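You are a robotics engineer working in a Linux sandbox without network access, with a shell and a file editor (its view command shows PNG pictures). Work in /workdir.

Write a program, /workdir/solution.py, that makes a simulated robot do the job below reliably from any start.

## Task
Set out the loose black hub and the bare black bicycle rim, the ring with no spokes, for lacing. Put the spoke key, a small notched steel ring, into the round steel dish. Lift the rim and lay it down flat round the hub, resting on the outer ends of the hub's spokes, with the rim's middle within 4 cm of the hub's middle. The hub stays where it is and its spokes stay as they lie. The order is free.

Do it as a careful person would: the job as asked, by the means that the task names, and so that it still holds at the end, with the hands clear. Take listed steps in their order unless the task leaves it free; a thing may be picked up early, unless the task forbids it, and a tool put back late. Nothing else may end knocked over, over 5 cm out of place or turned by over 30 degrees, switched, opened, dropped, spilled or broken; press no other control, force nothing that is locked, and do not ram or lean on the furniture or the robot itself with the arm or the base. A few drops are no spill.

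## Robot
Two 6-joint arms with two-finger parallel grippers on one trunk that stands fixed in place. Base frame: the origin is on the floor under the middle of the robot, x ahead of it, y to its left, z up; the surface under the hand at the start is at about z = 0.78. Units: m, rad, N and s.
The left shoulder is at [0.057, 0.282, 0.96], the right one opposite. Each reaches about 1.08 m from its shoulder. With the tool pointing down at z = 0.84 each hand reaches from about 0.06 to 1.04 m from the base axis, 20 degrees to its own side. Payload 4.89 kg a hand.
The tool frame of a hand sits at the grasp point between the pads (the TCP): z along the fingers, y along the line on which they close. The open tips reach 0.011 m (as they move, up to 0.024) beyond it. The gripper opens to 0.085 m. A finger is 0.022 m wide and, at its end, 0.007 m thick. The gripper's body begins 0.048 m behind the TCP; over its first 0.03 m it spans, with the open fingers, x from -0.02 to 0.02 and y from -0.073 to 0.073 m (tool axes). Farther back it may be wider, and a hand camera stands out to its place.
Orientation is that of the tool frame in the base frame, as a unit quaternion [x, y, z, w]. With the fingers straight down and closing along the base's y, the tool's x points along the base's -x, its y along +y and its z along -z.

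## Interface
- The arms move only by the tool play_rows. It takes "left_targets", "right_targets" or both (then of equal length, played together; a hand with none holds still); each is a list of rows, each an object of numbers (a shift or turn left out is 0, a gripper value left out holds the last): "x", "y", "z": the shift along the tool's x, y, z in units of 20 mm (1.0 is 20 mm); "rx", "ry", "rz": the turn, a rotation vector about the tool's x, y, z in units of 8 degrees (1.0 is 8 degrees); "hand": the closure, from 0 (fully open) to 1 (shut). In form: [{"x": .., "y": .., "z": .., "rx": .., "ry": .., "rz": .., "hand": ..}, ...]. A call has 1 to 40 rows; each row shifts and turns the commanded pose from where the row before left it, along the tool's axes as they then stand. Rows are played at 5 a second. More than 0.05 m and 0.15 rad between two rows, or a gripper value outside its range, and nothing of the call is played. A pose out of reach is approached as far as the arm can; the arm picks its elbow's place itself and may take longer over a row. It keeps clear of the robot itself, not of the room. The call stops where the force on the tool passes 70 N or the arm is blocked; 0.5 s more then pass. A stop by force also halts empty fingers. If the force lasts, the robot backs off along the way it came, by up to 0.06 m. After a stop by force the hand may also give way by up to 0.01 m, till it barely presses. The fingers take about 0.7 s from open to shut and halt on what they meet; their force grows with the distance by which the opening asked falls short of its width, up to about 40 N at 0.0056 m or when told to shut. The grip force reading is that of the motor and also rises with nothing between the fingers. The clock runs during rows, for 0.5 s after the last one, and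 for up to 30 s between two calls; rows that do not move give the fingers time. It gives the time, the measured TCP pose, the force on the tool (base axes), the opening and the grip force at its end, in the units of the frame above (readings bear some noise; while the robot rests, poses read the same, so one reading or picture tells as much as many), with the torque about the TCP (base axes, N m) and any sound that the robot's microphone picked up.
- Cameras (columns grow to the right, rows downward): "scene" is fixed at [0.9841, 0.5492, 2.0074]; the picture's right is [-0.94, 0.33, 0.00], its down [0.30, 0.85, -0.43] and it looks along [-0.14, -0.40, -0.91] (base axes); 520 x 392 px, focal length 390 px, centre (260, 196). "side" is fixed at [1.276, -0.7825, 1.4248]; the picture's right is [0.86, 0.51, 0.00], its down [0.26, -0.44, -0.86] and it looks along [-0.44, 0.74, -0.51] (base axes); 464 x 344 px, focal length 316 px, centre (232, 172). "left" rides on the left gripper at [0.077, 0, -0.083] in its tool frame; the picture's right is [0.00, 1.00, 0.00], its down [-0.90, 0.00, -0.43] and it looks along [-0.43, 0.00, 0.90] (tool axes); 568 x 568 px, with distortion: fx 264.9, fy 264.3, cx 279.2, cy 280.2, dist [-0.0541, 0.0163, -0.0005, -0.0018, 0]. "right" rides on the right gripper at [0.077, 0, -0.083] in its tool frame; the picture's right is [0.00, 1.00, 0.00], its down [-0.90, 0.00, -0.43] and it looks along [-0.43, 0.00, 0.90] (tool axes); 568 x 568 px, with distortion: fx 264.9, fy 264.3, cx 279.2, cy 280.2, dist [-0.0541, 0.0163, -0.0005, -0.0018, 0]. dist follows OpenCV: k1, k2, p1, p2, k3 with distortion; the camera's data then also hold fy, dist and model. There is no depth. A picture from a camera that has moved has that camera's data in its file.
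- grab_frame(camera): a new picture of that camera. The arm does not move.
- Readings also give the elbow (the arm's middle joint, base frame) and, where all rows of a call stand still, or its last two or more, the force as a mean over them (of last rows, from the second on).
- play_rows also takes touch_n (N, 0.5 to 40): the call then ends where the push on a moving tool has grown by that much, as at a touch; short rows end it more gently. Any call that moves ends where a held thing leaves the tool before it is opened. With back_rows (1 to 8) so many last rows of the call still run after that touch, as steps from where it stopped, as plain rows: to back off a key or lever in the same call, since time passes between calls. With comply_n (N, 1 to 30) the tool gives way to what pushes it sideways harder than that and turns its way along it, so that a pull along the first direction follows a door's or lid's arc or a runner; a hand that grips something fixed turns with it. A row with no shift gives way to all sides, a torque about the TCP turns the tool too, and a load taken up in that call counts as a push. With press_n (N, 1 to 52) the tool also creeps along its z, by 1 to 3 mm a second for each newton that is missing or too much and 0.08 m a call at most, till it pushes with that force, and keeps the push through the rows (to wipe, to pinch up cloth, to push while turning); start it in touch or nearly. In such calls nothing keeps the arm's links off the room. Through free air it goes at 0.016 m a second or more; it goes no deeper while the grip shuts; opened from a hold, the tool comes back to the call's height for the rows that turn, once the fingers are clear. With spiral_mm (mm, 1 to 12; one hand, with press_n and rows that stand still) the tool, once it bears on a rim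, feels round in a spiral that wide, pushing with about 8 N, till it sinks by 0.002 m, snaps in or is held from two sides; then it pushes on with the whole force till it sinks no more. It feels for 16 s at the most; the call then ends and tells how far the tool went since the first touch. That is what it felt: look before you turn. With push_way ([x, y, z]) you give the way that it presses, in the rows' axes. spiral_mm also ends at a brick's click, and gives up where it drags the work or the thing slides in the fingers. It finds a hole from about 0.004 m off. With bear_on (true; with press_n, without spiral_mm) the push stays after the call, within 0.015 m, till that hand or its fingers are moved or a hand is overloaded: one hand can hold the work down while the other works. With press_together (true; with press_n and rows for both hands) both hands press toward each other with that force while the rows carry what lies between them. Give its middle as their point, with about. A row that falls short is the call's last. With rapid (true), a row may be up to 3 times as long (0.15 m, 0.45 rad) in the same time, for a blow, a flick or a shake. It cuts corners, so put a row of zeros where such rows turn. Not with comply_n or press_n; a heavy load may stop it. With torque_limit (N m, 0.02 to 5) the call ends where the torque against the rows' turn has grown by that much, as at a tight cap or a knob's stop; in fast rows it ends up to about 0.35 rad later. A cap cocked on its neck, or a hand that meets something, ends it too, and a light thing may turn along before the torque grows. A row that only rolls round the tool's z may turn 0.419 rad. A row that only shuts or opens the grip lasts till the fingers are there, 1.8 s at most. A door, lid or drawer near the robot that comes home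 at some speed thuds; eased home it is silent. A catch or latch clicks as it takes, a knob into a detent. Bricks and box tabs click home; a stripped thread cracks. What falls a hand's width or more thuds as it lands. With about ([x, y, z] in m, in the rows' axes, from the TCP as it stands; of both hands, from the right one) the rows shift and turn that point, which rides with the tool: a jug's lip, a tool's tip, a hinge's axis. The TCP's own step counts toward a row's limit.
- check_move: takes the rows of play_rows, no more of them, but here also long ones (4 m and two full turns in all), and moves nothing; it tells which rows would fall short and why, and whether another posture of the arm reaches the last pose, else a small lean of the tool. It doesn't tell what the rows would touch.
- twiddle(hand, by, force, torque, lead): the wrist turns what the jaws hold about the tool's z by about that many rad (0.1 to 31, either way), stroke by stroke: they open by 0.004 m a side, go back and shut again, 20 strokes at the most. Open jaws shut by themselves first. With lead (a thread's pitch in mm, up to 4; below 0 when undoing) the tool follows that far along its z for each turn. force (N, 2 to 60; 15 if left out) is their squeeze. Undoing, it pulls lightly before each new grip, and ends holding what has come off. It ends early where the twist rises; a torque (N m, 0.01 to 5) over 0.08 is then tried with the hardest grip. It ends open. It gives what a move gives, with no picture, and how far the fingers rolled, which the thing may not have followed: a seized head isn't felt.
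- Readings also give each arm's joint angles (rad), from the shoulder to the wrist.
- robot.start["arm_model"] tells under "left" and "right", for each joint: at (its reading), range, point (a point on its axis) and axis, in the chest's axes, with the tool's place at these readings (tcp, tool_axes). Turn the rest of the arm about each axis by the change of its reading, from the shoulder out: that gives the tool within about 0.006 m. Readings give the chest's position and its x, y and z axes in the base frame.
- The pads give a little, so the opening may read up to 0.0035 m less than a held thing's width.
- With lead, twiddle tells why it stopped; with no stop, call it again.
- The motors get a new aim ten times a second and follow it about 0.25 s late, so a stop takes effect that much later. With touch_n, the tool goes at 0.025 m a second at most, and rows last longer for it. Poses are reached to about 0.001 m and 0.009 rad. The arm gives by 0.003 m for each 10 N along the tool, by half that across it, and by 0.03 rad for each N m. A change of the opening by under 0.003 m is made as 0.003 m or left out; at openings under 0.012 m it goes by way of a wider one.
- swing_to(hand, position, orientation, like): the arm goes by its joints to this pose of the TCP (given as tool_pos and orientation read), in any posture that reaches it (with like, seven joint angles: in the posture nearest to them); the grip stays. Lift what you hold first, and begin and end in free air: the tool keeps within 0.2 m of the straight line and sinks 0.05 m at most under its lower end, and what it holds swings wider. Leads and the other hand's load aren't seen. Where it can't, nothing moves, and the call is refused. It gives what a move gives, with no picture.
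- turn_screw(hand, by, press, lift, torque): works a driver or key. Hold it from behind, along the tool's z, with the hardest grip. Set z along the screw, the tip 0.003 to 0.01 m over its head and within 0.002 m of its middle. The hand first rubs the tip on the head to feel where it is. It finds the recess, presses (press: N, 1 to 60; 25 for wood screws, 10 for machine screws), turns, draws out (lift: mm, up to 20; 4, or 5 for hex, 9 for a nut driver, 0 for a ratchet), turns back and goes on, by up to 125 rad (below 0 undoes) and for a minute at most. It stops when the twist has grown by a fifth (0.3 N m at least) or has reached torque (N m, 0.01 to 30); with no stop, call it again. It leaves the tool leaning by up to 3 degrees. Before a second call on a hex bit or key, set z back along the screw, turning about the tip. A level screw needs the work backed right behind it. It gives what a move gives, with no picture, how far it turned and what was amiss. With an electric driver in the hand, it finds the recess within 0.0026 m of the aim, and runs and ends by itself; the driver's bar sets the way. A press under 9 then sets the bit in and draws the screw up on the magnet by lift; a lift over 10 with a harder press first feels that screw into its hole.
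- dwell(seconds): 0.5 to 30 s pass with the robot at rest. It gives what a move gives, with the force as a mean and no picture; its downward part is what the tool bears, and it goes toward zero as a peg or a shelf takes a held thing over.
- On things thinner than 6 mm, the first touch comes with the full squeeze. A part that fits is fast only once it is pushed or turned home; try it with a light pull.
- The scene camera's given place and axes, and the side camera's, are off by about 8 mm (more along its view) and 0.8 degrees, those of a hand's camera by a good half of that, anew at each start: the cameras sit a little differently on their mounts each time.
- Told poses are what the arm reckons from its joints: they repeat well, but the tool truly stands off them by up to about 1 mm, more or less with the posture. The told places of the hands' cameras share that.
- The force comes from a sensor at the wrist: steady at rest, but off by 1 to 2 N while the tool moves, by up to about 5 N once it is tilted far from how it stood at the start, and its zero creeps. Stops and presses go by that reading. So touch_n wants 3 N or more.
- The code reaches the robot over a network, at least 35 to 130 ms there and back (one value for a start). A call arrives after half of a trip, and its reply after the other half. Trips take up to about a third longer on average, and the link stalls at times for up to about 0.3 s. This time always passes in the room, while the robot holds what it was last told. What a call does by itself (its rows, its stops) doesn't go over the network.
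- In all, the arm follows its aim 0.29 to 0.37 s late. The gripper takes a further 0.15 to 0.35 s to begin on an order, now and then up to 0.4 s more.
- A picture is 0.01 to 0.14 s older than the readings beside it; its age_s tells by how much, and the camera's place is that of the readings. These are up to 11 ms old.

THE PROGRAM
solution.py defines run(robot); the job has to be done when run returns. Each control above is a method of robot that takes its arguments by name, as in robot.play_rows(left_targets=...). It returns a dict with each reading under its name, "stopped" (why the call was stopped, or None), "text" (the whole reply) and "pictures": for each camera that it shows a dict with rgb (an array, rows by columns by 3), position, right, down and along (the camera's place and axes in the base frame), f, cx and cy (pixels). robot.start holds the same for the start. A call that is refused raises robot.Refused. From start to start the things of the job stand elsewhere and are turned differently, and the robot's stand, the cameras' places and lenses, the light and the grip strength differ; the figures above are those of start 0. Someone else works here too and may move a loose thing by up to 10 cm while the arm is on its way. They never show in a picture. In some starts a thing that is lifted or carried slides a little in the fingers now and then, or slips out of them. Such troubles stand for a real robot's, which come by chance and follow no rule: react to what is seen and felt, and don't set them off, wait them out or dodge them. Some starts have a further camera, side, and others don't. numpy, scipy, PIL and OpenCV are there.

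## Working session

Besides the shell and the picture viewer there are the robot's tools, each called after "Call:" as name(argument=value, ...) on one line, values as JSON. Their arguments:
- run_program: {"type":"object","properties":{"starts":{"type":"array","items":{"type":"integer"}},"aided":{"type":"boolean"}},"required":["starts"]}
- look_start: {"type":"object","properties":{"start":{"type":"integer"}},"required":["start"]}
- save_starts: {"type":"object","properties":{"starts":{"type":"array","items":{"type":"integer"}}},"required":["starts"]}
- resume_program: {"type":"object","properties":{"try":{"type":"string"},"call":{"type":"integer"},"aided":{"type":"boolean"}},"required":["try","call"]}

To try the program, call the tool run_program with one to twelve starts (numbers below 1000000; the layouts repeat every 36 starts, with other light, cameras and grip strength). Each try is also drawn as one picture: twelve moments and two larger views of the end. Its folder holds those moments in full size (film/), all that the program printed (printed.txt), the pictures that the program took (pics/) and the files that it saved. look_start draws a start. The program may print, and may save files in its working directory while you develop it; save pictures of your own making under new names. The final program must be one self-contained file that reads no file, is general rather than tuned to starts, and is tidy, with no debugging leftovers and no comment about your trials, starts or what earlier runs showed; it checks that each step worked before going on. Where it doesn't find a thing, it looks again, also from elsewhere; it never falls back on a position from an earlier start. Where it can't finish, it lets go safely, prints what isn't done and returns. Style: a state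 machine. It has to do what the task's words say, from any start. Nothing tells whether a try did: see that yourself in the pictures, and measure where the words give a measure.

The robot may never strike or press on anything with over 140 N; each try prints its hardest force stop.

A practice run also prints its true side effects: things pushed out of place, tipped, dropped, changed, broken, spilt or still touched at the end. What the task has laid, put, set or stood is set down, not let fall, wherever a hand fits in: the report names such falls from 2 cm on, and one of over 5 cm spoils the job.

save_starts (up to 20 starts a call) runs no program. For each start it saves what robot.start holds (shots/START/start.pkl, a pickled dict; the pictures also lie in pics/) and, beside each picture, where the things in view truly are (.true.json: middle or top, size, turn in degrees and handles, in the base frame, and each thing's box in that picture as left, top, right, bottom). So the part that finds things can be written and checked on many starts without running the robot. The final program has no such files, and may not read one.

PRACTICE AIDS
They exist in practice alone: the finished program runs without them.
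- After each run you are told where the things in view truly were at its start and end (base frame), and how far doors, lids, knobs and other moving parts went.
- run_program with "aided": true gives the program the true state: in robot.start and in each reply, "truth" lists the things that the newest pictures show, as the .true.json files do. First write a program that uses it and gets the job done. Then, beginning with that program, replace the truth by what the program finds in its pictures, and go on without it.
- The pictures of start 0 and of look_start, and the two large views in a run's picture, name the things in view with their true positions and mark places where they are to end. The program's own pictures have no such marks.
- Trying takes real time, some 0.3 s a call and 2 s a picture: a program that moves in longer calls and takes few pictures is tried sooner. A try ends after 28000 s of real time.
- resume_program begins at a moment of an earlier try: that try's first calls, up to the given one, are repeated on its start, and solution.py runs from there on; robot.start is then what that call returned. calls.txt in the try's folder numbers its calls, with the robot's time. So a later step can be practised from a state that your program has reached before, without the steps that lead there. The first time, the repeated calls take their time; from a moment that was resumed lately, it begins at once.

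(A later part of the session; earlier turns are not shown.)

```bash
cd /workdir && cat src/motion.py src/job.py dev/wrap.py dev/build.py
```

```text
class Arm:
    """The kinematics of one arm, to tell which poses it reaches with its elbow still bent."""

    def __init__(self, start, hand):
        model = start['arm_model'][hand]
        chest, axes = np.array(start['chest position']), np.array(start['chest axes'])
        joints = [i for i, (low, high) in enumerate(model['range']) if high > low]
        self.home = np.array(model['at'])[joints]
        self.limits = np.array(model['range'])[joints].T + [[0.24], [-0.1]]
        self.points = chest + np.array(model['point'])[joints] @ axes
        self.axes = np.array(model['axis'])[joints] @ axes
        self.tool = chest + np.array(model['tcp']) @ axes, (np.array(model['tool_axes']) @ axes).T

    def reaches(self, poses):
        positions, orientations = (np.array(part) for part in zip(*poses))
        angles = np.tile(self.home, (len(poses), 1))
        for _ in range(30):
            rotation, shift = np.tile(np.eye(3), (len(poses), 1, 1)), np.zeros((len(poses), 3))
            points, axes = [], []
            for point, axis, angle in zip(self.points, self.axes, (angles - self.home).T):
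                points.append(rotation @ point + shift)
                axes.append(rotation @ axis)
                rotation = rotation @ turn(np.outer(angle, axis))
                shift = points[-1] - rotation @ point
            tcp = rotation @ self.tool[0] + shift
            twist = Rotation.from_matrix(orientations @ (rotation @ self.tool[1]).mT).as_rotvec()
            error = np.c_[positions - tcp, 0.3 * twist]
            jacobian = np.stack([np.c_[np.cross(a, tcp - p), 0.3 * a] for p, a in zip(points, axes)], 2)
            step = (jacobian.mT @ np.linalg.solve(jacobian @ jacobian.mT + 1e-4 * np.eye(6), error[..., None]))[..., 0]
            angles = np.clip(angles + step / np.maximum(1, np.abs(step).max(1, keepdims=True) / 0.4), *self.limits)
        return np.linalg.norm(error, axis=1) < 0.001


class Hands:
    """Moves the hands along straight lines and keeps their last readings."""

    def __init__(self, robot):
        self.robot = robot
        self.reading = robot.start
        self.aim = {hand: self.tool(hand) for hand in HANDS}

    def tool(self, hand):
        return (np.array(self.reading[hand + '_tool_pos']),
                Rotation.from_quat(self.reading[hand + '_orientation']).as_matrix())

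    def opening(self, hand):
        return self.reading[hand + '_opening']

    def holds(self, hand, widths):
        return widths[0] < self.opening(hand) < widths[1] and self.reading[hand + '_grasp_force'] > 8

    def play(self, rows, **options):
        self.reading = self.robot.play_rows(**{hand + '_targets': part for hand, part in rows.items()}, **options)
        return not self.reading['stopped']

    def grip(self, hands, opening):
        for _ in range(3):
            self.play({hand: [{'hand': 1 - opening / FULL_OPENING}, {}] for hand in hands})
            hands = [hand for hand in hands if abs(self.opening(hand) - opening) > 0.004
                     and not (opening == 0 and self.holds(hand, (0, FULL_OPENING)))]
            if not hands:
                return

    def move(self, *legs, step=0.045, opening=None, loaded=False, **options):
        """Go through the legs, each a pose for every hand that moves; tell whether nothing stopped it.

        Loaded hands give way a little, so their rows are reckoned from the last aim and not from the readings.
        """
        rows = {hand: [] for hand in legs[0]}
        if not loaded:
            self.aim.update({hand: self.tool(hand) for hand in rows})
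        for leg in legs:
            shifts = {hand: np.asarray(leg[hand][0]) - self.aim[hand][0] for hand in rows}
            turns = {hand: Rotation.from_matrix(self.aim[hand][1].T @ leg[hand][1]).as_rotvec() for hand in rows}
            count = 1 + int(max(max(norm(shifts[hand]) / step, norm(turns[hand]) / 0.14) for hand in rows))
            for hand in rows:
                for i in range(count):
                    axes = self.aim[hand][1] @ turn(turns[hand] * i / count)
                    values = np.r_[shifts[hand] @ axes / 0.02, np.degrees(turns[hand]) / 8] / count
                    rows[hand].append(dict(zip(('x', 'y', 'z', 'rx', 'ry', 'rz'), values.tolist())))
                self.aim[hand] = np.asarray(leg[hand][0]), leg[hand][1]
        if opening is not None:
            for part in rows.values():
                part[0]['hand'] = 1 - opening / FULL_OPENING
        for first in range(0, len(next(iter(rows.values()))), 40):
            if not self.play({hand: part[first:first + 40] for hand, part in rows.items()}, **options):
                self.aim.update({hand: self.tool(hand) for hand in rows})
                return False
        return True

    def shift(self, hands, offset, loaded=False, **options):
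        poses = {hand: self.aim[hand] if loaded else self.tool(hand) for hand in hands}
        return self.move({hand: (position + offset, axes) for hand, (position, axes) in poses.items()},
                         loaded=loaded, **options)

    def set_down(self, hands, lowest, touch_n):
        """Lower the hands together until one of them feels the ground or reaches its lowest height."""
        room = min(self.tool(hand)[0][2] - lowest[hand] for hand in hands)
        return not self.shift(hands, -UP * max(room, 0), loaded=True, step=0.003, touch_n=touch_n)

    def at(self, poses, tolerance):
        return all(norm(self.tool(hand)[0] - position) < tolerance
                   and Rotation.from_matrix(self.tool(hand)[1].T @ axes).magnitude() < 0.06
                   for hand, (position, axes) in poses.items())
class Job:
    """The state machine: each state is a method that returns the next one."""

    def __init__(self, robot):
        self.robot = robot
        self.hands = Hands(robot)
        self.arms = {hand: Arm(robot.start, hand) for hand in HANDS}
        self.mounts = {hand: np.zeros(6) for hand in HANDS}
        self.visits = collections.Counter()
        self.hub = self.dish = self.key = self.rim = self.rim_view = None
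        self.key_slide = self.gripped_at = None
        self.widest = {'left': 75, 'right': 80}
        self.key_done = self.rim_done = self.rim_tried = False

    def run(self):
        state = self.calibrate_cameras
        try:
            while state:
                self.visits[state] += 1
                state = state()
        except self.robot.Refused as refusal:
            print('The robot refused a move:', refusal)
            self.let_go()
        if not self.key_done:
            print('Not done: the spoke key was not seen in the dish.')
        if not self.rim_done:
            print('Not done: the rim was not seen lying flat round the hub.')
        if self.key_done and self.rim_done:
            print('Done: the key is in the dish and the rim lies %.0f mm off the middle of the hub.'
                  % (1000 * flat_distance(self.rim.middle, self.hub)))

    # Looking

    def look(self, hand):
        picture = self.robot.grab_frame(camera=hand)['pictures'][hand]
        return View(picture, self.hands.tool(hand), self.hands.opening(hand), self.mounts[hand])

    def park(self, hand):
        if not self.hands.at({hand: PARKED[hand]}, 0.02):
            self.hands.move({hand: PARKED[hand]})

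    def look_at(self, hand, spot, distance, slant=0.0, yaw=0.0):
        """Look at a spot of the table from this far, the line of sight slanting ahead by that much."""
        axes = facing_down(yaw, max(slant - 0.16, 0))
        camera = at_height(spot, TABLE) - distance * facing_down(yaw, slant)[:, 2]
        self.hands.move({hand: (camera - axes @ CAMERA_PLACE, axes)})
        return self.look(hand)

    def search(self, hand, finder, first, lookouts, likely, sure):
        """Look from spot to spot; what seems likely is looked at again from straight above."""
        self.park(OTHER[hand])
        spots = ([] if first is None else [first]) + [np.r_[spot, TABLE] for spot in lookouts]
        for yaw, spot in itertools.product((0.0, -0.9), spots):
            for distance in (0.38, 0.3, 0.3):
                view = self.look_at(hand, spot, distance, yaw=yaw)
                place, score = finder(view, spot, 0.28)
                if score > sure and flat_distance(place, spot) < 0.06:
                    return place, view
                if score < likely or flat_distance(place, spot) < 0.02:
                    break
                spot = place
        return None, None

    def calibrate_cameras(self):
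        views = {hand: [] for hand in HANDS}
        for x, y, z, yaw in CALIBRATION_POSES:
            x += 0.05 * (self.visits[self.calibrate_cameras] - 1)
            self.hands.move({hand: ([x, y + {'left': 0.3, 'right': -0.2}[hand], z], facing_down(yaw)) for hand in HANDS})
            for hand in HANDS:
                views[hand].append(self.look(hand))
        mounts = {hand: calibrate(views[hand]) for hand in HANDS}
        self.mounts.update({hand: mount for hand, mount in mounts.items() if mount is not None})
        if any(mount is None for mount in mounts.values()) and self.visits[self.calibrate_cameras] < 2:
            return self.calibrate_cameras
        return self.seek_hub

    def seek_hub(self):
        self.hub, _ = self.search('left', find_hub, None, HUB_LOOKOUTS, 0.4, 0.55)
        return self.seek_dish

    # The key

    def seek_dish(self):
        self.dish, _ = self.search('right', find_dish, self.dish, BENCH_LOOKOUTS, 0.4, 0.52)
        return self.after_key if self.dish is None else self.seek_key

    def seek_key(self):
        self.key_done = False
        self.key, view = self.search('right', find_key, self.key, BENCH_LOOKOUTS, 0.45, 0.53)
        if self.key is None:
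            return self.after_key
        if flat_distance(self.key, self.dish) < DISH_RADIUS:
            dish, score = find_dish(view, self.key, 0.07)
            if score > 0.45 and flat_distance(self.key, dish) < DISH_RADIUS - KEY_RADIUS:
                self.key_done = True
                return self.after_key
        return self.take_key if self.visits[self.take_key] < MOST_TRIES else self.after_key

    def take_key(self):
        hands = self.hands
        view = self.look_at('right', self.key, 0.23)
        key, score = find_key(view, self.key, 0.02)
        if score < 0.5:
            return self.seek_key
        place, yaw, self.key_slide = plan_key_grip(view, key, self.dish)
        axes, on_table = facing_down(yaw), TABLE + tip_reach(KEY_OPENING)
        hands.move({'right': (at_height(place, on_table + 0.065), axes)}, opening=KEY_OPENING)
        if hands.move({'right': (at_height(place, on_table + 0.016), axes)}, step=0.005, touch_n=4):
            self.key, score = find_key(self.look('right'), key, 0.01)
            if score > 0.5:
                place += self.key - key
                hands.move({'right': (at_height(place, on_table + 0.012), axes)},
                           {'right': (at_height(place, on_table - 0.006), axes)}, step=0.002, touch_n=4)
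                if hands.tool('right')[0][2] < on_table + 0.0075:
                    hands.shift(['right'], UP * 0.0035)
                    hands.grip(['right'], 0)
                    if hands.holds('right', KEY_WIDTHS):
                        return self.carry_key
        return self.release_key

    def carry_key(self):
        """Carry the key just high enough to pass the spokes, and up over the dish's lip at the last."""
        hands = self.hands
        self.gripped_at, axes = hands.tool('right')
        start = self.gripped_at + self.key_slide + UP * 0.002
        high = start[2] + DISH_TOP - TABLE + 0.013
        low = start[2] + 0.02 if not self.rim_tried else high
        if self.hub is not None:
            nearest = flat_distance(np.linspace(start, self.dish, 40), self.hub).min() - KEY_RADIUS
            low = max(low, start[2] + 0.012 + (HUB_TOP - TABLE) * min(1, 1.1 - nearest / SPOKE_REACH))
        length = flat_distance(start, self.dish)
        short_of_dish = [self.dish + (start - self.dish) * min(1, gap / length) for gap in (0.16, DISH_RADIUS + 0.035)]
        path = [self.gripped_at + UP * 0.002, start, at_height(start, low), at_height(short_of_dish[0], low),
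                at_height(short_of_dish[1], max(low, high)), at_height(self.dish, max(low, high))]
        arrived = hands.move(*({'right': (point, axes)} for point in path), step=0.025)
        return self.lay_key if arrived and hands.holds('right', KEY_WIDTHS) else self.release_key

    def lay_key(self):
        hands = self.hands
        position, axes = hands.tool('right')
        dish, score = find_dish(self.look('right'), self.dish, 0.025, least_seen=0.4)
        if score > 0.35:
            self.dish = dish
            hands.move({'right': (at_height(dish, position[2]), axes)},
                       {'right': (at_height(dish, self.gripped_at[2] + DISH_FLOOR - TABLE + 0.012), axes)}, step=0.012)
            return self.release_key
        hands.move({'right': (at_height(self.gripped_at + self.key_slide, position[2]), axes)}, step=0.025)
        self.release_key()
        return self.seek_dish

    def release_key(self):
        """Set down what the fingers still hold, open them and rise; the key is then sought below the hand."""
        hands = self.hands
        if hands.holds('right', KEY_WIDTHS):
            hands.set_down(['right'], {'right': TABLE + 0.015}, touch_n=3)
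        hands.grip(['right'], KEY_OPENING)
        self.key = hands.tool('right')[0]
        hands.shift(['right'], UP * 0.08)
        return self.seek_key

    def after_key(self):
        return self.finish if self.rim_tried or self.hub is None else self.seek_rim

    # The rim

    def seek_rim(self):
        self.rim_tried = True
        self.park('right')
        hub, score = find_hub(self.look_at('left', self.hub, 0.35), self.hub, 0.12)
        if score > 0.55:
            self.hub = hub
        spots = ([] if self.rim is None else [self.rim.middle]) + [np.r_[spot, MAT] for spot in RIM_LOOKOUTS]
        for spot in spots:
            for _ in range(3):
                slant = np.arcsin(np.clip((spot[0] - 0.75) / 0.6, 0.19, 0.65))
                self.rim_view = self.look_at('left', spot, 0.6, slant)
                place, score = find_rim(self.rim_view, spot, 0.3)
                if score < 0.4:
                    break
                if flat_distance(place, spot) < 0.08:
                    self.rim, agreeing = Rim(place).fitted([self.rim_view], 0.03)
                    if agreeing > 0.6:
                        return self.judge_rim
                spot = place
        return self.after_rim

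    def judge_rim(self):
        off, flat = flat_distance(self.rim.middle, self.hub), norm(self.rim.tilt) < np.radians(2.5)
        tired = self.visits[self.take_rim] >= MOST_TRIES
        self.rim_done = flat and off < (0.035 if tired else 0.02)
        return self.after_rim if self.rim_done or tired else self.take_rim

    def take_rim(self):
        """One hand can't hold the rim level, so both pinch its wall, as nearly opposite as they reach."""
        hands = self.hands
        grips = self.rim_grips()
        if grips is None:
            return self.after_rim
        hover = {hand: (position + RIM_HOVER, axes) for hand, (position, axes) in grips.items()}
        hands.move({hand: (position + RIM_HOVER * 2, axes) for hand, (position, axes) in grips.items()}, hover,
                   opening=RIM_OPENING)
        rim, agreeing = self.rim.fitted([self.rim_view] + [self.look(hand) for hand in HANDS], 0.01)
        if agreeing < 0.4 or not hands.at(hover, 0.01):
            return self.release_rim
        shift = at_height(rim.middle - self.rim.middle, 0)
        self.rim = Rim(self.rim.middle + shift, self.rim.tilt)
        grips = {hand: (position + shift, axes) for hand, (position, axes) in grips.items()}
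        if not hands.move({hand: (position + UP * 0.045, axes) for hand, (position, axes) in grips.items()}, grips,
                          step=0.005, touch_n=6):
            blocked = 'left' if 'left' in hands.reading['stopped'] else 'right'
            if not hands.at(grips, 0.01):
                self.widest[blocked] = max(self.widest[blocked] - 7.5, 50)
                return self.release_rim
            hands.shift(HANDS, UP * 0.002)
        self.gripped_at = {hand: hands.tool(hand) for hand in HANDS}
        hands.aim.update(self.gripped_at)
        hands.grip(HANDS, 0)
        return self.carry_rim if len(self.holding_rim()) == 2 else self.release_rim

    def rim_grips(self):
        if norm(self.rim.tilt) < np.radians(1.5):
            self.rim = Rim(at_height(self.rim.middle, MAT + RIM_HEIGHT / 2))
        grips = {hand: plan_rim_grip(self.arms[hand], side, self.widest[hand], self.rim, self.hub, self.dish)
                 for hand, side in zip(HANDS, (1, -1))}
        return None if any(grip is None for grip in grips.values()) else grips

    def holding_rim(self):
        return [hand for hand in HANDS if self.hands.holds(hand, RIM_WIDTHS)]

    def carry_rim(self):
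        """Go slowly, so that a rim that slips from one hand doesn't drag the hub along."""
        goal = at_height(self.hub, MAT + RIM_HEIGHT / 2)
        yaw = 0.0
        if self.dish is not None:
            away = (goal - self.dish) * [1, 1, 0]
            goal += away / norm(away) * np.clip(RIM_RADIUS + DISH_RADIUS + 0.03 - norm(away), 0, 0.015)
            yaw = next((yaw for yaw in np.radians(sorted(range(-40, 41, 5), key=abs))
                        if all(clears_dish(self.rim.carried(pose, goal, yaw), self.dish)
                               for pose in self.gripped_at.values())), 0.0)
        start = at_height(self.rim.middle, goal[2])
        lift = [(start + UP * RIM_LIFT / 2, 0), (start + RIM_HOVER, 0)]
        across = zip(np.linspace(start + RIM_HOVER, goal + UP * RIM_LIFT, 6)[1:], np.linspace(0, yaw, 6)[1:])
        for stage in (lift, across, [(goal + UP * 0.025, yaw)]):
            legs = [{hand: self.rim.carried(pose, *place) for hand, pose in self.gripped_at.items()} for place in stage]
            if not self.hands.move(*legs, step=0.012, loaded=True) or len(self.holding_rim()) < 2:
                break
        moved = np.mean([self.hands.tool(hand)[0] - self.gripped_at[hand][0] for hand in HANDS], 0)
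        self.rim = Rim(self.rim.middle + at_height(moved, 0))
        return self.release_rim

    def release_rim(self):
        """Lower the hands that still hold the rim until it rests, then open and rise."""
        hands = self.hands
        lowest = dict.fromkeys(HANDS, MAT + 0.02)
        holding = self.holding_rim()
        if len(holding) == 1:
            hands.grip([OTHER[holding[0]]], RIM_RELEASE)
        if holding:
            hands.set_down(holding, lowest, touch_n=7)
        for hand in holding * 3:
            high = hands.tool(hand)[0][2] > self.gripped_at[hand][0][2] + 0.007
            if high and hands.holds(hand, RIM_WIDTHS):
                hands.set_down([hand], lowest, touch_n=5)
        hands.grip(HANDS, RIM_RELEASE)
        hands.move(*({hand: (hands.tool(hand)[0] + offset, hands.tool(hand)[1]) for hand in HANDS}
                     for offset in (UP * 0.045, RIM_HOVER + UP * 0.02)), step=0.025)
        return self.seek_rim

    def after_rim(self):
        """The key is checked once more, now that the hands have been past the dish."""
        return self.finish if self.dish is None else self.seek_key

    # The end

    def finish(self):
        for hand in HANDS:
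            self.park(hand)

    def let_go(self):
        holding = [hand for hand in HANDS if self.hands.holds(hand, (0.004, FULL_OPENING))]
        if holding:
            self.hands.set_down(holding, dict.fromkeys(HANDS, TABLE + 0.02), touch_n=7)
            self.hands.grip(holding, KEY_OPENING)
        self.hands.shift(HANDS, UP * 0.1)


def run(robot):
    Job(robot).run()


# ---- practice logging only ----
import pickle as _pk, sys as _sys, traceback as _tb
_run = run
def run(robot):
    log = open('log.txt', 'w'); frames = []; T = {}
    np.set_printoptions(precision=3, suppress=True, linewidth=200)
    def say(*a): print(*a, file=log, flush=True)
    job = Job(robot); H = job.hands; cur = ['']; t = lambda: H.reading['time_s']
    def note(f):
        for x in f.get('truth', []) or []:
            n = x['name']
            if n in ('spoke key', 'bicycle rim', 'spoked rear hub', 'steel parts dish'):
                c = np.array(x['centre'])
                if n in T and norm(T[n] - c) > 0.0035: say('      TRUE', n, T[n], '->', c, 'tilt', x.get('tilt'))
                T[n] = c
    note(robot.start)
    look = job.look
    grab = robot.grab_frame
    class R:
        Refused = robot.Refused; start = robot.start
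        def grab_frame(s, camera):
            f = grab(camera=camera); note(f)
            frames.append((cur[0], camera, dict(f['pictures'][camera], rgb=cv2.imencode('.png', np.asarray(f['pictures'][camera]['rgb']))[1]), [x for x in f.get('truth', []) or [] if 'leaf' not in x['name']], dict(H.reading, truth=None, pictures=None, arm_model=None), job.mounts[camera]))
            return f
        def play_rows(s, **k):
            r = robot.play_rows(**k); note(r)
            if r['stopped'] or cur[0] in ('carry_rim', 'carry_key'):
                say('    play', r['time_s'], (r['stopped'] or '')[:62], *[(h[0], r[h + '_tool_pos'], r[h + '_ft_force'], r[h + '_opening'], r[h + '_grasp_force']) for h in HANDS if h + '_targets' in k])
            return r
    job.robot = H.robot = R()
    g = globals() if 'find_key' in globals() else None
    G = Job.run.__globals__
    def spy(name, fmt):
        f = G[name]
        def w(*a, **k):
            out = f(*a, **k); say('    ', name, '#%d' % (len(frames) - 1), fmt(out)); return out
        G[name] = w
    for n in ('find_key', 'find_dish', 'find_hub', 'find_rim'): spy(n, lambda o: '%s %.2f' % (o[0][:2], o[1]))
    spy('plan_key_grip', lambda o: '%s yaw %.0f slide %s' % (o[0], np.degrees(o[1]), o[2]))
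    spy('calibrate', lambda o: o if o is None else (np.degrees(o[:3]), o[3:] * 1e3))
    fitted = Rim.fitted
    def fw(s, views, spread):
        r, q = fitted(s, views, spread); say('     fitted', len(views), r.middle, np.degrees(r.tilt).round(1), 'q %.2f' % q); return r, q
    Rim.fitted = fw
    def state(name):
        f = getattr(Job, name)
        def w(s):
            cur[0] = name; say(name, t()); return f(s)
        setattr(Job, name, w)
    for n in dir(Job):
        if n.split('_')[0] in ('calibrate', 'seek', 'take', 'carry', 'lay', 'release', 'judge', 'finish', 'check'): state(n)
    try: job.run()
    except Exception: say(_tb.format_exc()); raise
    finally:
        say('END', t(), job.key_done, job.rim_done, T); _pk.dump(frames, open('frames.pkl', 'wb'))
import sys
parts=[open('/workdir/src/%s.py'%n).read().strip('\n') for n in ('view','find','plan','motion','job')]
s='\n\n\n'.join(parts)+'\n'
open('/workdir/dev/clean.py','w').write(s)
if len(sys.argv)>1: s+=open('/workdir/dev/%s.py'%sys.argv[1]).read()
open('/workdir/solution.py','w').write(s)
compile(s,'solution.py','exec'); print(len(s.splitlines()),'lines')
```

Call:
run_program(starts=[0,12], aided=true)

```text
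start 0: the program ran to its end; ended at 111 s after 67 calls; force stops 0; side effects: none; picture: runs/010_start0/film.png
truly, at the start (base frame, m): spoke key middle [0.447, 0.053, 0.784], turned 73.0 degrees; steel parts dish middle [0.46, -0.168, 0.801], turned 55.0 degrees; bicycle rim middle [1.096, 0.246, 0.799], turned -87.0 degrees; spoked rear hub middle [0.687, 0.29, 0.812], turned -90.0 degrees; spoke middle [0.609, 0.167, 0.808], turned to -102.4 degrees (shut -132.0, open 132.0); spoke middle [0.619, 0.149, 0.805], turned to -60.9 degrees (shut -132.0, open 132.0); spoke middle [0.596, 0.422, 0.805], turned to 61.4 degrees (shut -132.0, open 132.0); spoke middle [0.629, 0.137, 0.798], turned to -17.8 degrees (shut -132.0, open 132.0); spoke middle [0.672, 0.151, 0.809], turned to -80.5 degrees (shut -132.0, open 132.0); spoke middle [0.611, 0.437, 0.798], turned to 17.8 degrees (shut -132.0, open 132.0); spoke middle [0.64, 0.138, 0.791], turned to 25.7 degrees (shut -132.0, open 132.0); spoke middle [0.668, 0.138, 0.804], turned to -38.4 degrees (shut -132.0, open 132.0); spoke middle [0.652, 0.148, 0.788], turned to 68.6 degrees (shut -132.0, open 132.0); spoke middle [0.672, 0.429, 0.809], turned to 80.2 degrees (shut -132.0, open 132.0); spoke middle [0.664, 0.134, 0.796], turned to 4.9 degrees (shut -132.0, open 132.0); spoke middle [0.661, 0.142, 0.79], turned to 47.8 degrees (shut -132.0, open 132.0)
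truly, at the end (base frame, m): spoke key middle [0.46, -0.167, 0.798], turned 73.0 degrees; steel parts dish middle [0.46, -0.168, 0.801], turned 55.0 degrees; bicycle rim middle [0.686, 0.291, 0.802], turned -87.0 degrees; spoked rear hub middle [0.687, 0.29, 0.813], turned -90.0 degrees; rear axle nut middle [0.42, -0.39, 0.784], turned -90.0 degrees; front axle nut middle [0.43, -0.425, 0.784], turned -90.0 degrees; spanner middle [0.48, -0.5, 0.784], turned -8.0 degrees; reflector bag middle [0.682, -0.214, 0.811], turned -90.0 degrees; spoke middle [0.596, 0.422, 0.805], turned to 61.4 degrees (shut -132.0, open 132.0); spoke middle [0.611, 0.438, 0.799], turned to 17.7 degrees (shut -132.0, open 132.0); spoke middle [0.632, 0.441, 0.791], turned to -25.9 degrees (shut -132.0, open 132.0); spoke middle [0.669, 0.442, 0.804], turned to 38.1 degrees (shut -132.0, open 132.0); sponge middle [0.42, -0.62, 0.796]; spoke middle [0.666, 0.445, 0.797], turned to -5.2 degrees (shut -132.0, open 132.0); spoke middle [0.672, 0.429, 0.809], turned to 80.2 degrees (shut -132.0, open 132.0); spoke middle [0.651, 0.431, 0.788], turned to -69.0 degrees (shut -132.0, open 132.0)
truly, parts that move: spoke turns from -132 (shut) to 132 (open) degrees: -102.4 at the start, -102.4 to -102.4 on the way, -102.4 at the end; spoke turns from -132 (shut) to 132 (open) degrees: -60.9 at the start, -60.9 to -60.9 on the way, -60.9 at the end; spoke turns from -132 (shut) to 132 (open) degrees: 61.4 at the start, 61.4 to 61.4 on the way, 61.4 at the end; spoke turns from -132 (shut) to 132 (open) degrees: -17.8 at the start, -17.8 to -17.8 on the way, -17.8 at the end; spoke turns from -132 (shut) to 132 (open) degrees: -80.5 at the start, -80.5 to -80.5 on the way, -80.5 at the end; spoke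 turns from -132 (shut) to 132 (open) degrees: 17.8 at the start, 17.7 to 17.8 on the way, 17.7 at the end; spoke turns from -132 (shut) to 132 (open) degrees: 25.7 at the start, 25.3 to 25.7 on the way, 25.3 at the end; spoke turns from -132 (shut) to 132 (open) degrees: -38.4 at the start, -38.4 to -38.4 on the way, -38.4 at the end
Done: the key is in the dish and the rim lies 2 mm off the middle of the hub.

start 12: the program ran to its end; ended at 107 s after 65 calls; force stops 0; side effects: none; picture: runs/010_start12/film.png
truly, at the start (base frame, m): spoke key middle [0.55, 0.186, 0.784], turned -107.0 degrees; steel parts dish middle [0.387, -0.177, 0.801], turned 39.0 degrees; bicycle rim middle [1.046, 0.246, 0.799], turned -87.0 degrees; spoked rear hub middle [0.637, 0.29, 0.812], turned -90.0 degrees; spoke middle [0.546, 0.422, 0.805], turned to 61.4 degrees (shut -132.0, open 132.0); spoke middle [0.561, 0.437, 0.798], turned to 17.8 degrees (shut -132.0, open 132.0); spoke middle [0.622, 0.429, 0.809], turned to 80.2 degrees (shut -132.0, open 132.0); spoke middle [0.619, 0.442, 0.804], turned to 38.1 degrees (shut -132.0, open 132.0); spoke middle [0.582, 0.441, 0.791], turned to -25.9 degrees (shut -132.0, open 132.0); spoke middle [0.653, 0.433, 0.808], turned to 69.9 degrees (shut -132.0, open 132.0); spoke middle [0.601, 0.431, 0.788], turned to -68.9 degrees (shut -132.0, open 132.0); spoke middle [0.616, 0.445, 0.796], turned to -5.2 degrees (shut -132.0, open 132.0); spoke middle [0.611, 0.424, 0.787], turned to -89.2 degrees (shut -132.0, open 132.0); spoke middle [0.614, 0.438, 0.79], turned to -48.1 degrees (shut -132.0, open 132.0); reflector bag middle [0.632, -0.214, 0.811], turned -90.0 degrees; spoke middle [0.657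, 0.444, 0.802], turned to 27.3 degrees (shut -132.0, open 132.0)
truly, at the end (base frame, m): spoke key middle [0.396, -0.179, 0.798], turned -103.0 degrees; steel parts dish middle [0.387, -0.177, 0.801], turned 39.0 degrees; bicycle rim middle [0.637, 0.288, 0.802], turned -87.0 degrees; spoked rear hub middle [0.637, 0.29, 0.813], turned -90.0 degrees; rear axle nut middle [0.37, -0.39, 0.784], turned -90.0 degrees; front axle nut middle [0.38, -0.425, 0.784], turned -90.0 degrees; reflector bag middle [0.632, -0.214, 0.811], turned -90.0 degrees; spanner middle [0.43, -0.5, 0.784], turned -8.0 degrees; spoke middle [0.546, 0.422, 0.805], turned to 61.7 degrees (shut -132.0, open 132.0); spoke middle [0.561, 0.437, 0.799], turned to 18.0 degrees (shut -132.0, open 132.0); spoke middle [0.582, 0.441, 0.791], turned to -25.6 degrees (shut -132.0, open 132.0); spoke middle [0.619, 0.442, 0.804], turned to 38.4 degrees (shut -132.0, open 132.0); spoke middle [0.616, 0.445, 0.797], turned to -4.9 degrees (shut -132.0, open 132.0); spoke middle [0.622, 0.429, 0.809], turned to 80.5 degrees (shut -132.0, open 132.0); spoke middle [0.601, 0.431, 0.788], turned to -68.7 degrees (shut -132.0, open 132.0); spoke middle [0.614, 0.438, 0.79], turned to -47.8 degrees (shut -132.0, open 132.0)
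truly, parts that move: spoke turns from -132 (shut) to 132 (open) degrees: 61.4 at the start, 61.4 to 61.4 on the way, 61.4 at the end; spoke turns from -132 (shut) to 132 (open) degrees: 17.8 at the start, 17.8 to 18 on the way, 18 at the end; spoke turns from -132 (shut) to 132 (open) degrees: 80.2 at the start, 80.2 to 80.2 on the way, 80.2 at the end; spoke turns from -132 (shut) to 132 (open) degrees: 38.1 at the start, 38.1 to 38.1 on the way, 38.1 at the end; spoke turns from -132 (shut) to 132 (open) degrees: -25.9 at the start, -25.9 to -25.6 on the way, -25.6 at the end; spoke turns from -132 (shut) to 132 (open) degrees: 69.9 at the start, 69.9 to 69.9 on the way, 69.9 at the end; spoke turns from -132 (shut) to 132 (open) degrees: -68.9 at the start, -68.9 to -68.7 on the way, -68.7 at the end; spoke turns from -132 (shut) to 132 (open) degrees: -5.2 at the start, -5.2 to -5.2 on the way, -5.2 at the end
Done: the key is in the dish and the rim lies 1 mm off the middle of the hub.
```

```bash
cd /workdir && cat runs/010_start0/log.txt && cat runs/010_start12/log.txt
```

```text
calibrate_cameras 0.0
     calibrate #7 (array([-0.142,  0.371, -0.127]), array([0.986, 0.234, 1.21 ]))
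     calibrate #7 (array([ 0.222, -0.525,  0.729]), array([ 5.137,  0.356, -1.293]))
seek_hub 10.3
     find_hub #8 [0.688 0.29 ] 0.66
     find_hub #9 [0.687 0.29 ] 0.70
seek_dish 20.7
     find_dish #10 [ 0.46  -0.168] 0.66
     find_dish #11 [ 0.46  -0.168] 0.64
seek_key 28.3
     find_key #12 [0.447 0.053] 0.88
     find_key #13 [0.448 0.053] 0.88
take_key 32.1
     find_key #14 [0.448 0.053] 0.89
     plan_key_grip #14 [0.448 0.053 0.789] yaw 0 slide [0. 0. 0.]
     find_key #15 [0.448 0.054] 0.88
    play 41.1 stopped in row 11 (right hand): the force on the tool changed  ('r', [0.448, 0.0533, 0.7998], [-0.4, 0.0, 0.6], 0.0564, 0.2)
carry_key 44.3
      TRUE spoke key [0.447 0.053 0.785] -> [ 0.459 -0.169  0.842] tilt 0
    play 47.8  ('r', [0.4602, -0.1691, 0.8607], [0.1, -0.1, -0.7], 0.042, 40.6)
lay_key 47.8
     find_dish #16 [ 0.461 -0.167] 0.50
      TRUE spoke key [ 0.459 -0.169  0.842] -> [ 0.46  -0.167  0.809] tilt 0
release_key 49.4
      TRUE spoke key [ 0.46  -0.167  0.809] -> [ 0.46  -0.167  0.799] tilt 0
    play 51.2 stopped in row 6 (right hand): the force on the tool changed b ('r', [0.461, -0.1669, 0.817], [0.1, 0.1, -0.5], 0.042, 40.0)
seek_key 53.8
     find_key #17 [ 0.46  -0.168] 0.68
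     find_dish #17 [ 0.459 -0.169] 0.62
seek_rim 55.5
     find_hub #18 [0.687 0.29 ] 0.69
     find_rim #19 [1.092 0.246] 0.76
     fitted 1 [1.096 0.246 0.801] [-0.1  0.3] q 0.99
judge_rim 63.1
take_rim 63.1
     fitted 3 [1.096 0.246 0.801] [-0.1  0.5] q 0.77
carry_rim 75.8
      TRUE bicycle rim [1.096 0.245 0.799] -> [1.071 0.245 0.897] tilt 1
    play 78.6  ('l', [0.9942, 0.5151, 0.9123], [-2.6, 1.9, -4.9], 0.0137, 39.7) ('r', [0.9914, -0.0266, 0.9202], [1.1, -0.5, -4.5], 0.0127, 39.9)
      TRUE bicycle rim [1.071 0.245 0.897] -> [0.685 0.291 0.893] tilt 4
    play 86.3  ('l', [0.6082, 0.5605, 0.9124], [-2.4, 4.5, -4.2], 0.0131, 39.8) ('r', [0.6084, 0.0184, 0.9211], [1.3, -3.4, -4.7], 0.0127, 39.7)
      TRUE bicycle rim [0.685 0.291 0.893] -> [0.685 0.291 0.819] tilt 4
    play 88.3  ('l', [0.6073, 0.5603, 0.8378], [-2.8, 4.0, -3.5], 0.0131, 39.6) ('r', [0.6077, 0.0186, 0.8476], [0.8, -3.6, -3.5], 0.0127, 39.9)
release_rim 88.3
      TRUE bicycle rim [0.685 0.291 0.819] -> [0.686 0.291 0.803] tilt 0
    play 91.2 stopped in row 11 (left hand): the force on the tool changed b ('l', [0.6079, 0.5605, 0.816], [-1.2, 1.3, -1.9], 0.0131, 39.6) ('r', [0.6078, 0.0181, 0.8248], [0.0, -1.0, -2.3], 0.0123, 39.9)
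seek_rim 94.8
     find_hub #22 [0.687 0.29 ] 0.69
     find_rim #23 [0.687 0.291] 0.81
     fitted 1 [0.688 0.292 0.802] [-0.2 -0.5] q 0.99
judge_rim 103.7
seek_key 103.7
     find_key #24 [ 0.46  -0.168] 0.70
     find_dish #24 [ 0.459 -0.169] 0.61
finish 108.5
END 110.5 True True {'spoke key': array([ 0.46 , -0.167,  0.798]), 'steel parts dish': array([ 0.46 , -0.168,  0.801]), 'bicycle rim': array([0.686, 0.291, 0.802]), 'spoked rear hub': array([0.687, 0.29 , 0.813])}
calibrate_cameras 0.0
     calibrate #7 (array([-0.296, -0.345,  0.065]), array([-2.243,  1.123, -5.76 ]))
     calibrate #7 (array([ 0.146,  0.158, -0.118]), array([3.546, 3.548, 7.729]))
seek_hub 9.7
     find_hub #8 [0.637 0.289] 0.65
seek_dish 17.7
     find_dish #9 [ 0.386 -0.177] 0.63
seek_key 23.3
     find_key #10 [0.542 0.09 ] 0.33
     find_key #11 [0.55  0.187] 0.91
     find_key #12 [0.551 0.186] 0.85
take_key 29.3
     find_key #13 [0.55  0.187] 0.82
     plan_key_grip #13 [0.544 0.188 0.789] yaw -10 slide [-0.028  0.01   0.   ]
     find_key #14 [0.549 0.187] 0.94
    play 38.2 stopped in row 11 (right hand): the force on the tool changed  ('r', [0.543, 0.1882, 0.7992], [0.7, -0.7, 1.5], 0.0564, 0.5)
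carry_key 41.2
      TRUE spoke key [0.55  0.187 0.785] -> [ 0.394 -0.179  0.843] tilt 0
    play 46.7  ('r', [0.3859, -0.1775, 0.8612], [0.7, 1.1, -0.7], 0.0404, 33.7)
lay_key 46.7
     find_dish #15 [ 0.387 -0.177] 0.51
      TRUE spoke key [ 0.393 -0.179  0.843] -> [ 0.395 -0.179  0.81 ] tilt 0
release_key 48.4
      TRUE spoke key [ 0.395 -0.179  0.81 ] -> [ 0.396 -0.179  0.799] tilt 0
    play 50.1 stopped in row 6 (right hand): the force on the tool changed b ('r', [0.3882, -0.1774, 0.8166], [0.3, -0.5, 0.9], 0.0404, 33.8)
seek_key 52.9
     find_key #16 [ 0.396 -0.179] 0.74
     find_dish #16 [ 0.386 -0.177] 0.64
seek_rim 54.6
     find_hub #17 [0.637 0.289] 0.68
     find_rim #18 [1.043 0.246] 0.77
     fitted 1 [1.046 0.247 0.801] [-0.1  0.2] q 1.00
judge_rim 61.8
take_rim 61.8
     fitted 3 [1.046 0.246 0.802] [-0.   0.3] q 0.67
carry_rim 74.3
      TRUE bicycle rim [1.046 0.246 0.799] -> [1.021 0.246 0.897] tilt 1
    play 77.0  ('l', [0.9464, 0.5167, 0.909], [0.8, 1.7, -5.4], 0.0136, 33.0) ('r', [0.9536, -0.0259, 0.9105], [0.4, -2.0, -2.4], 0.014, 33.8)
      TRUE bicycle rim [1.021 0.246 0.897] -> [0.637 0.288 0.897] tilt 2
    play 84.9  ('l', [0.5628, 0.5584, 0.9115], [0.9, 4.2, -5.8], 0.014, 33.9) ('r', [0.5696, 0.0157, 0.9109], [1.0, -5.4, -1.3], 0.014, 34.1)
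      TRUE bicycle rim [0.637 0.288 0.897] -> [0.637 0.288 0.822] tilt 2
    play 87.0  ('l', [0.5623, 0.5587, 0.8368], [0.9, 4.6, -5.5], 0.014, 33.8) ('r', [0.5693, 0.0158, 0.8358], [0.2, -4.9, -1.1], 0.014, 34.4)
release_rim 87.0
      TRUE bicycle rim [0.637 0.288 0.822] -> [0.637 0.288 0.803] tilt 1
    play 89.7 stopped in row 11 (right hand): the force on the tool changed  ('l', [0.563, 0.5586, 0.8134], [0.9, 4.8, -5.1], 0.0136, 34.0) ('r', [0.5697, 0.0162, 0.8141], [1.1, -6.0, 0.7], 0.014, 33.7)
seek_rim 93.1
     find_hub #21 [0.637 0.29 ] 0.67
     find_rim #22 [0.638 0.287] 0.80
     fitted 1 [0.638 0.289 0.803] [-0.2 -0.8] q 1.00
judge_rim 100.6
seek_key 100.6
     find_key #23 [ 0.396 -0.179] 0.76
     find_dish #23 [ 0.386 -0.177] 0.63
finish 105.0
END 106.8 True True {'spoke key': array([ 0.396, -0.179,  0.798]), 'steel parts dish': array([ 0.387, -0.177,  0.801]), 'bicycle rim': array([0.637, 0.288, 0.802]), 'spoked rear hub': array([0.637, 0.29 , 0.813])}
```

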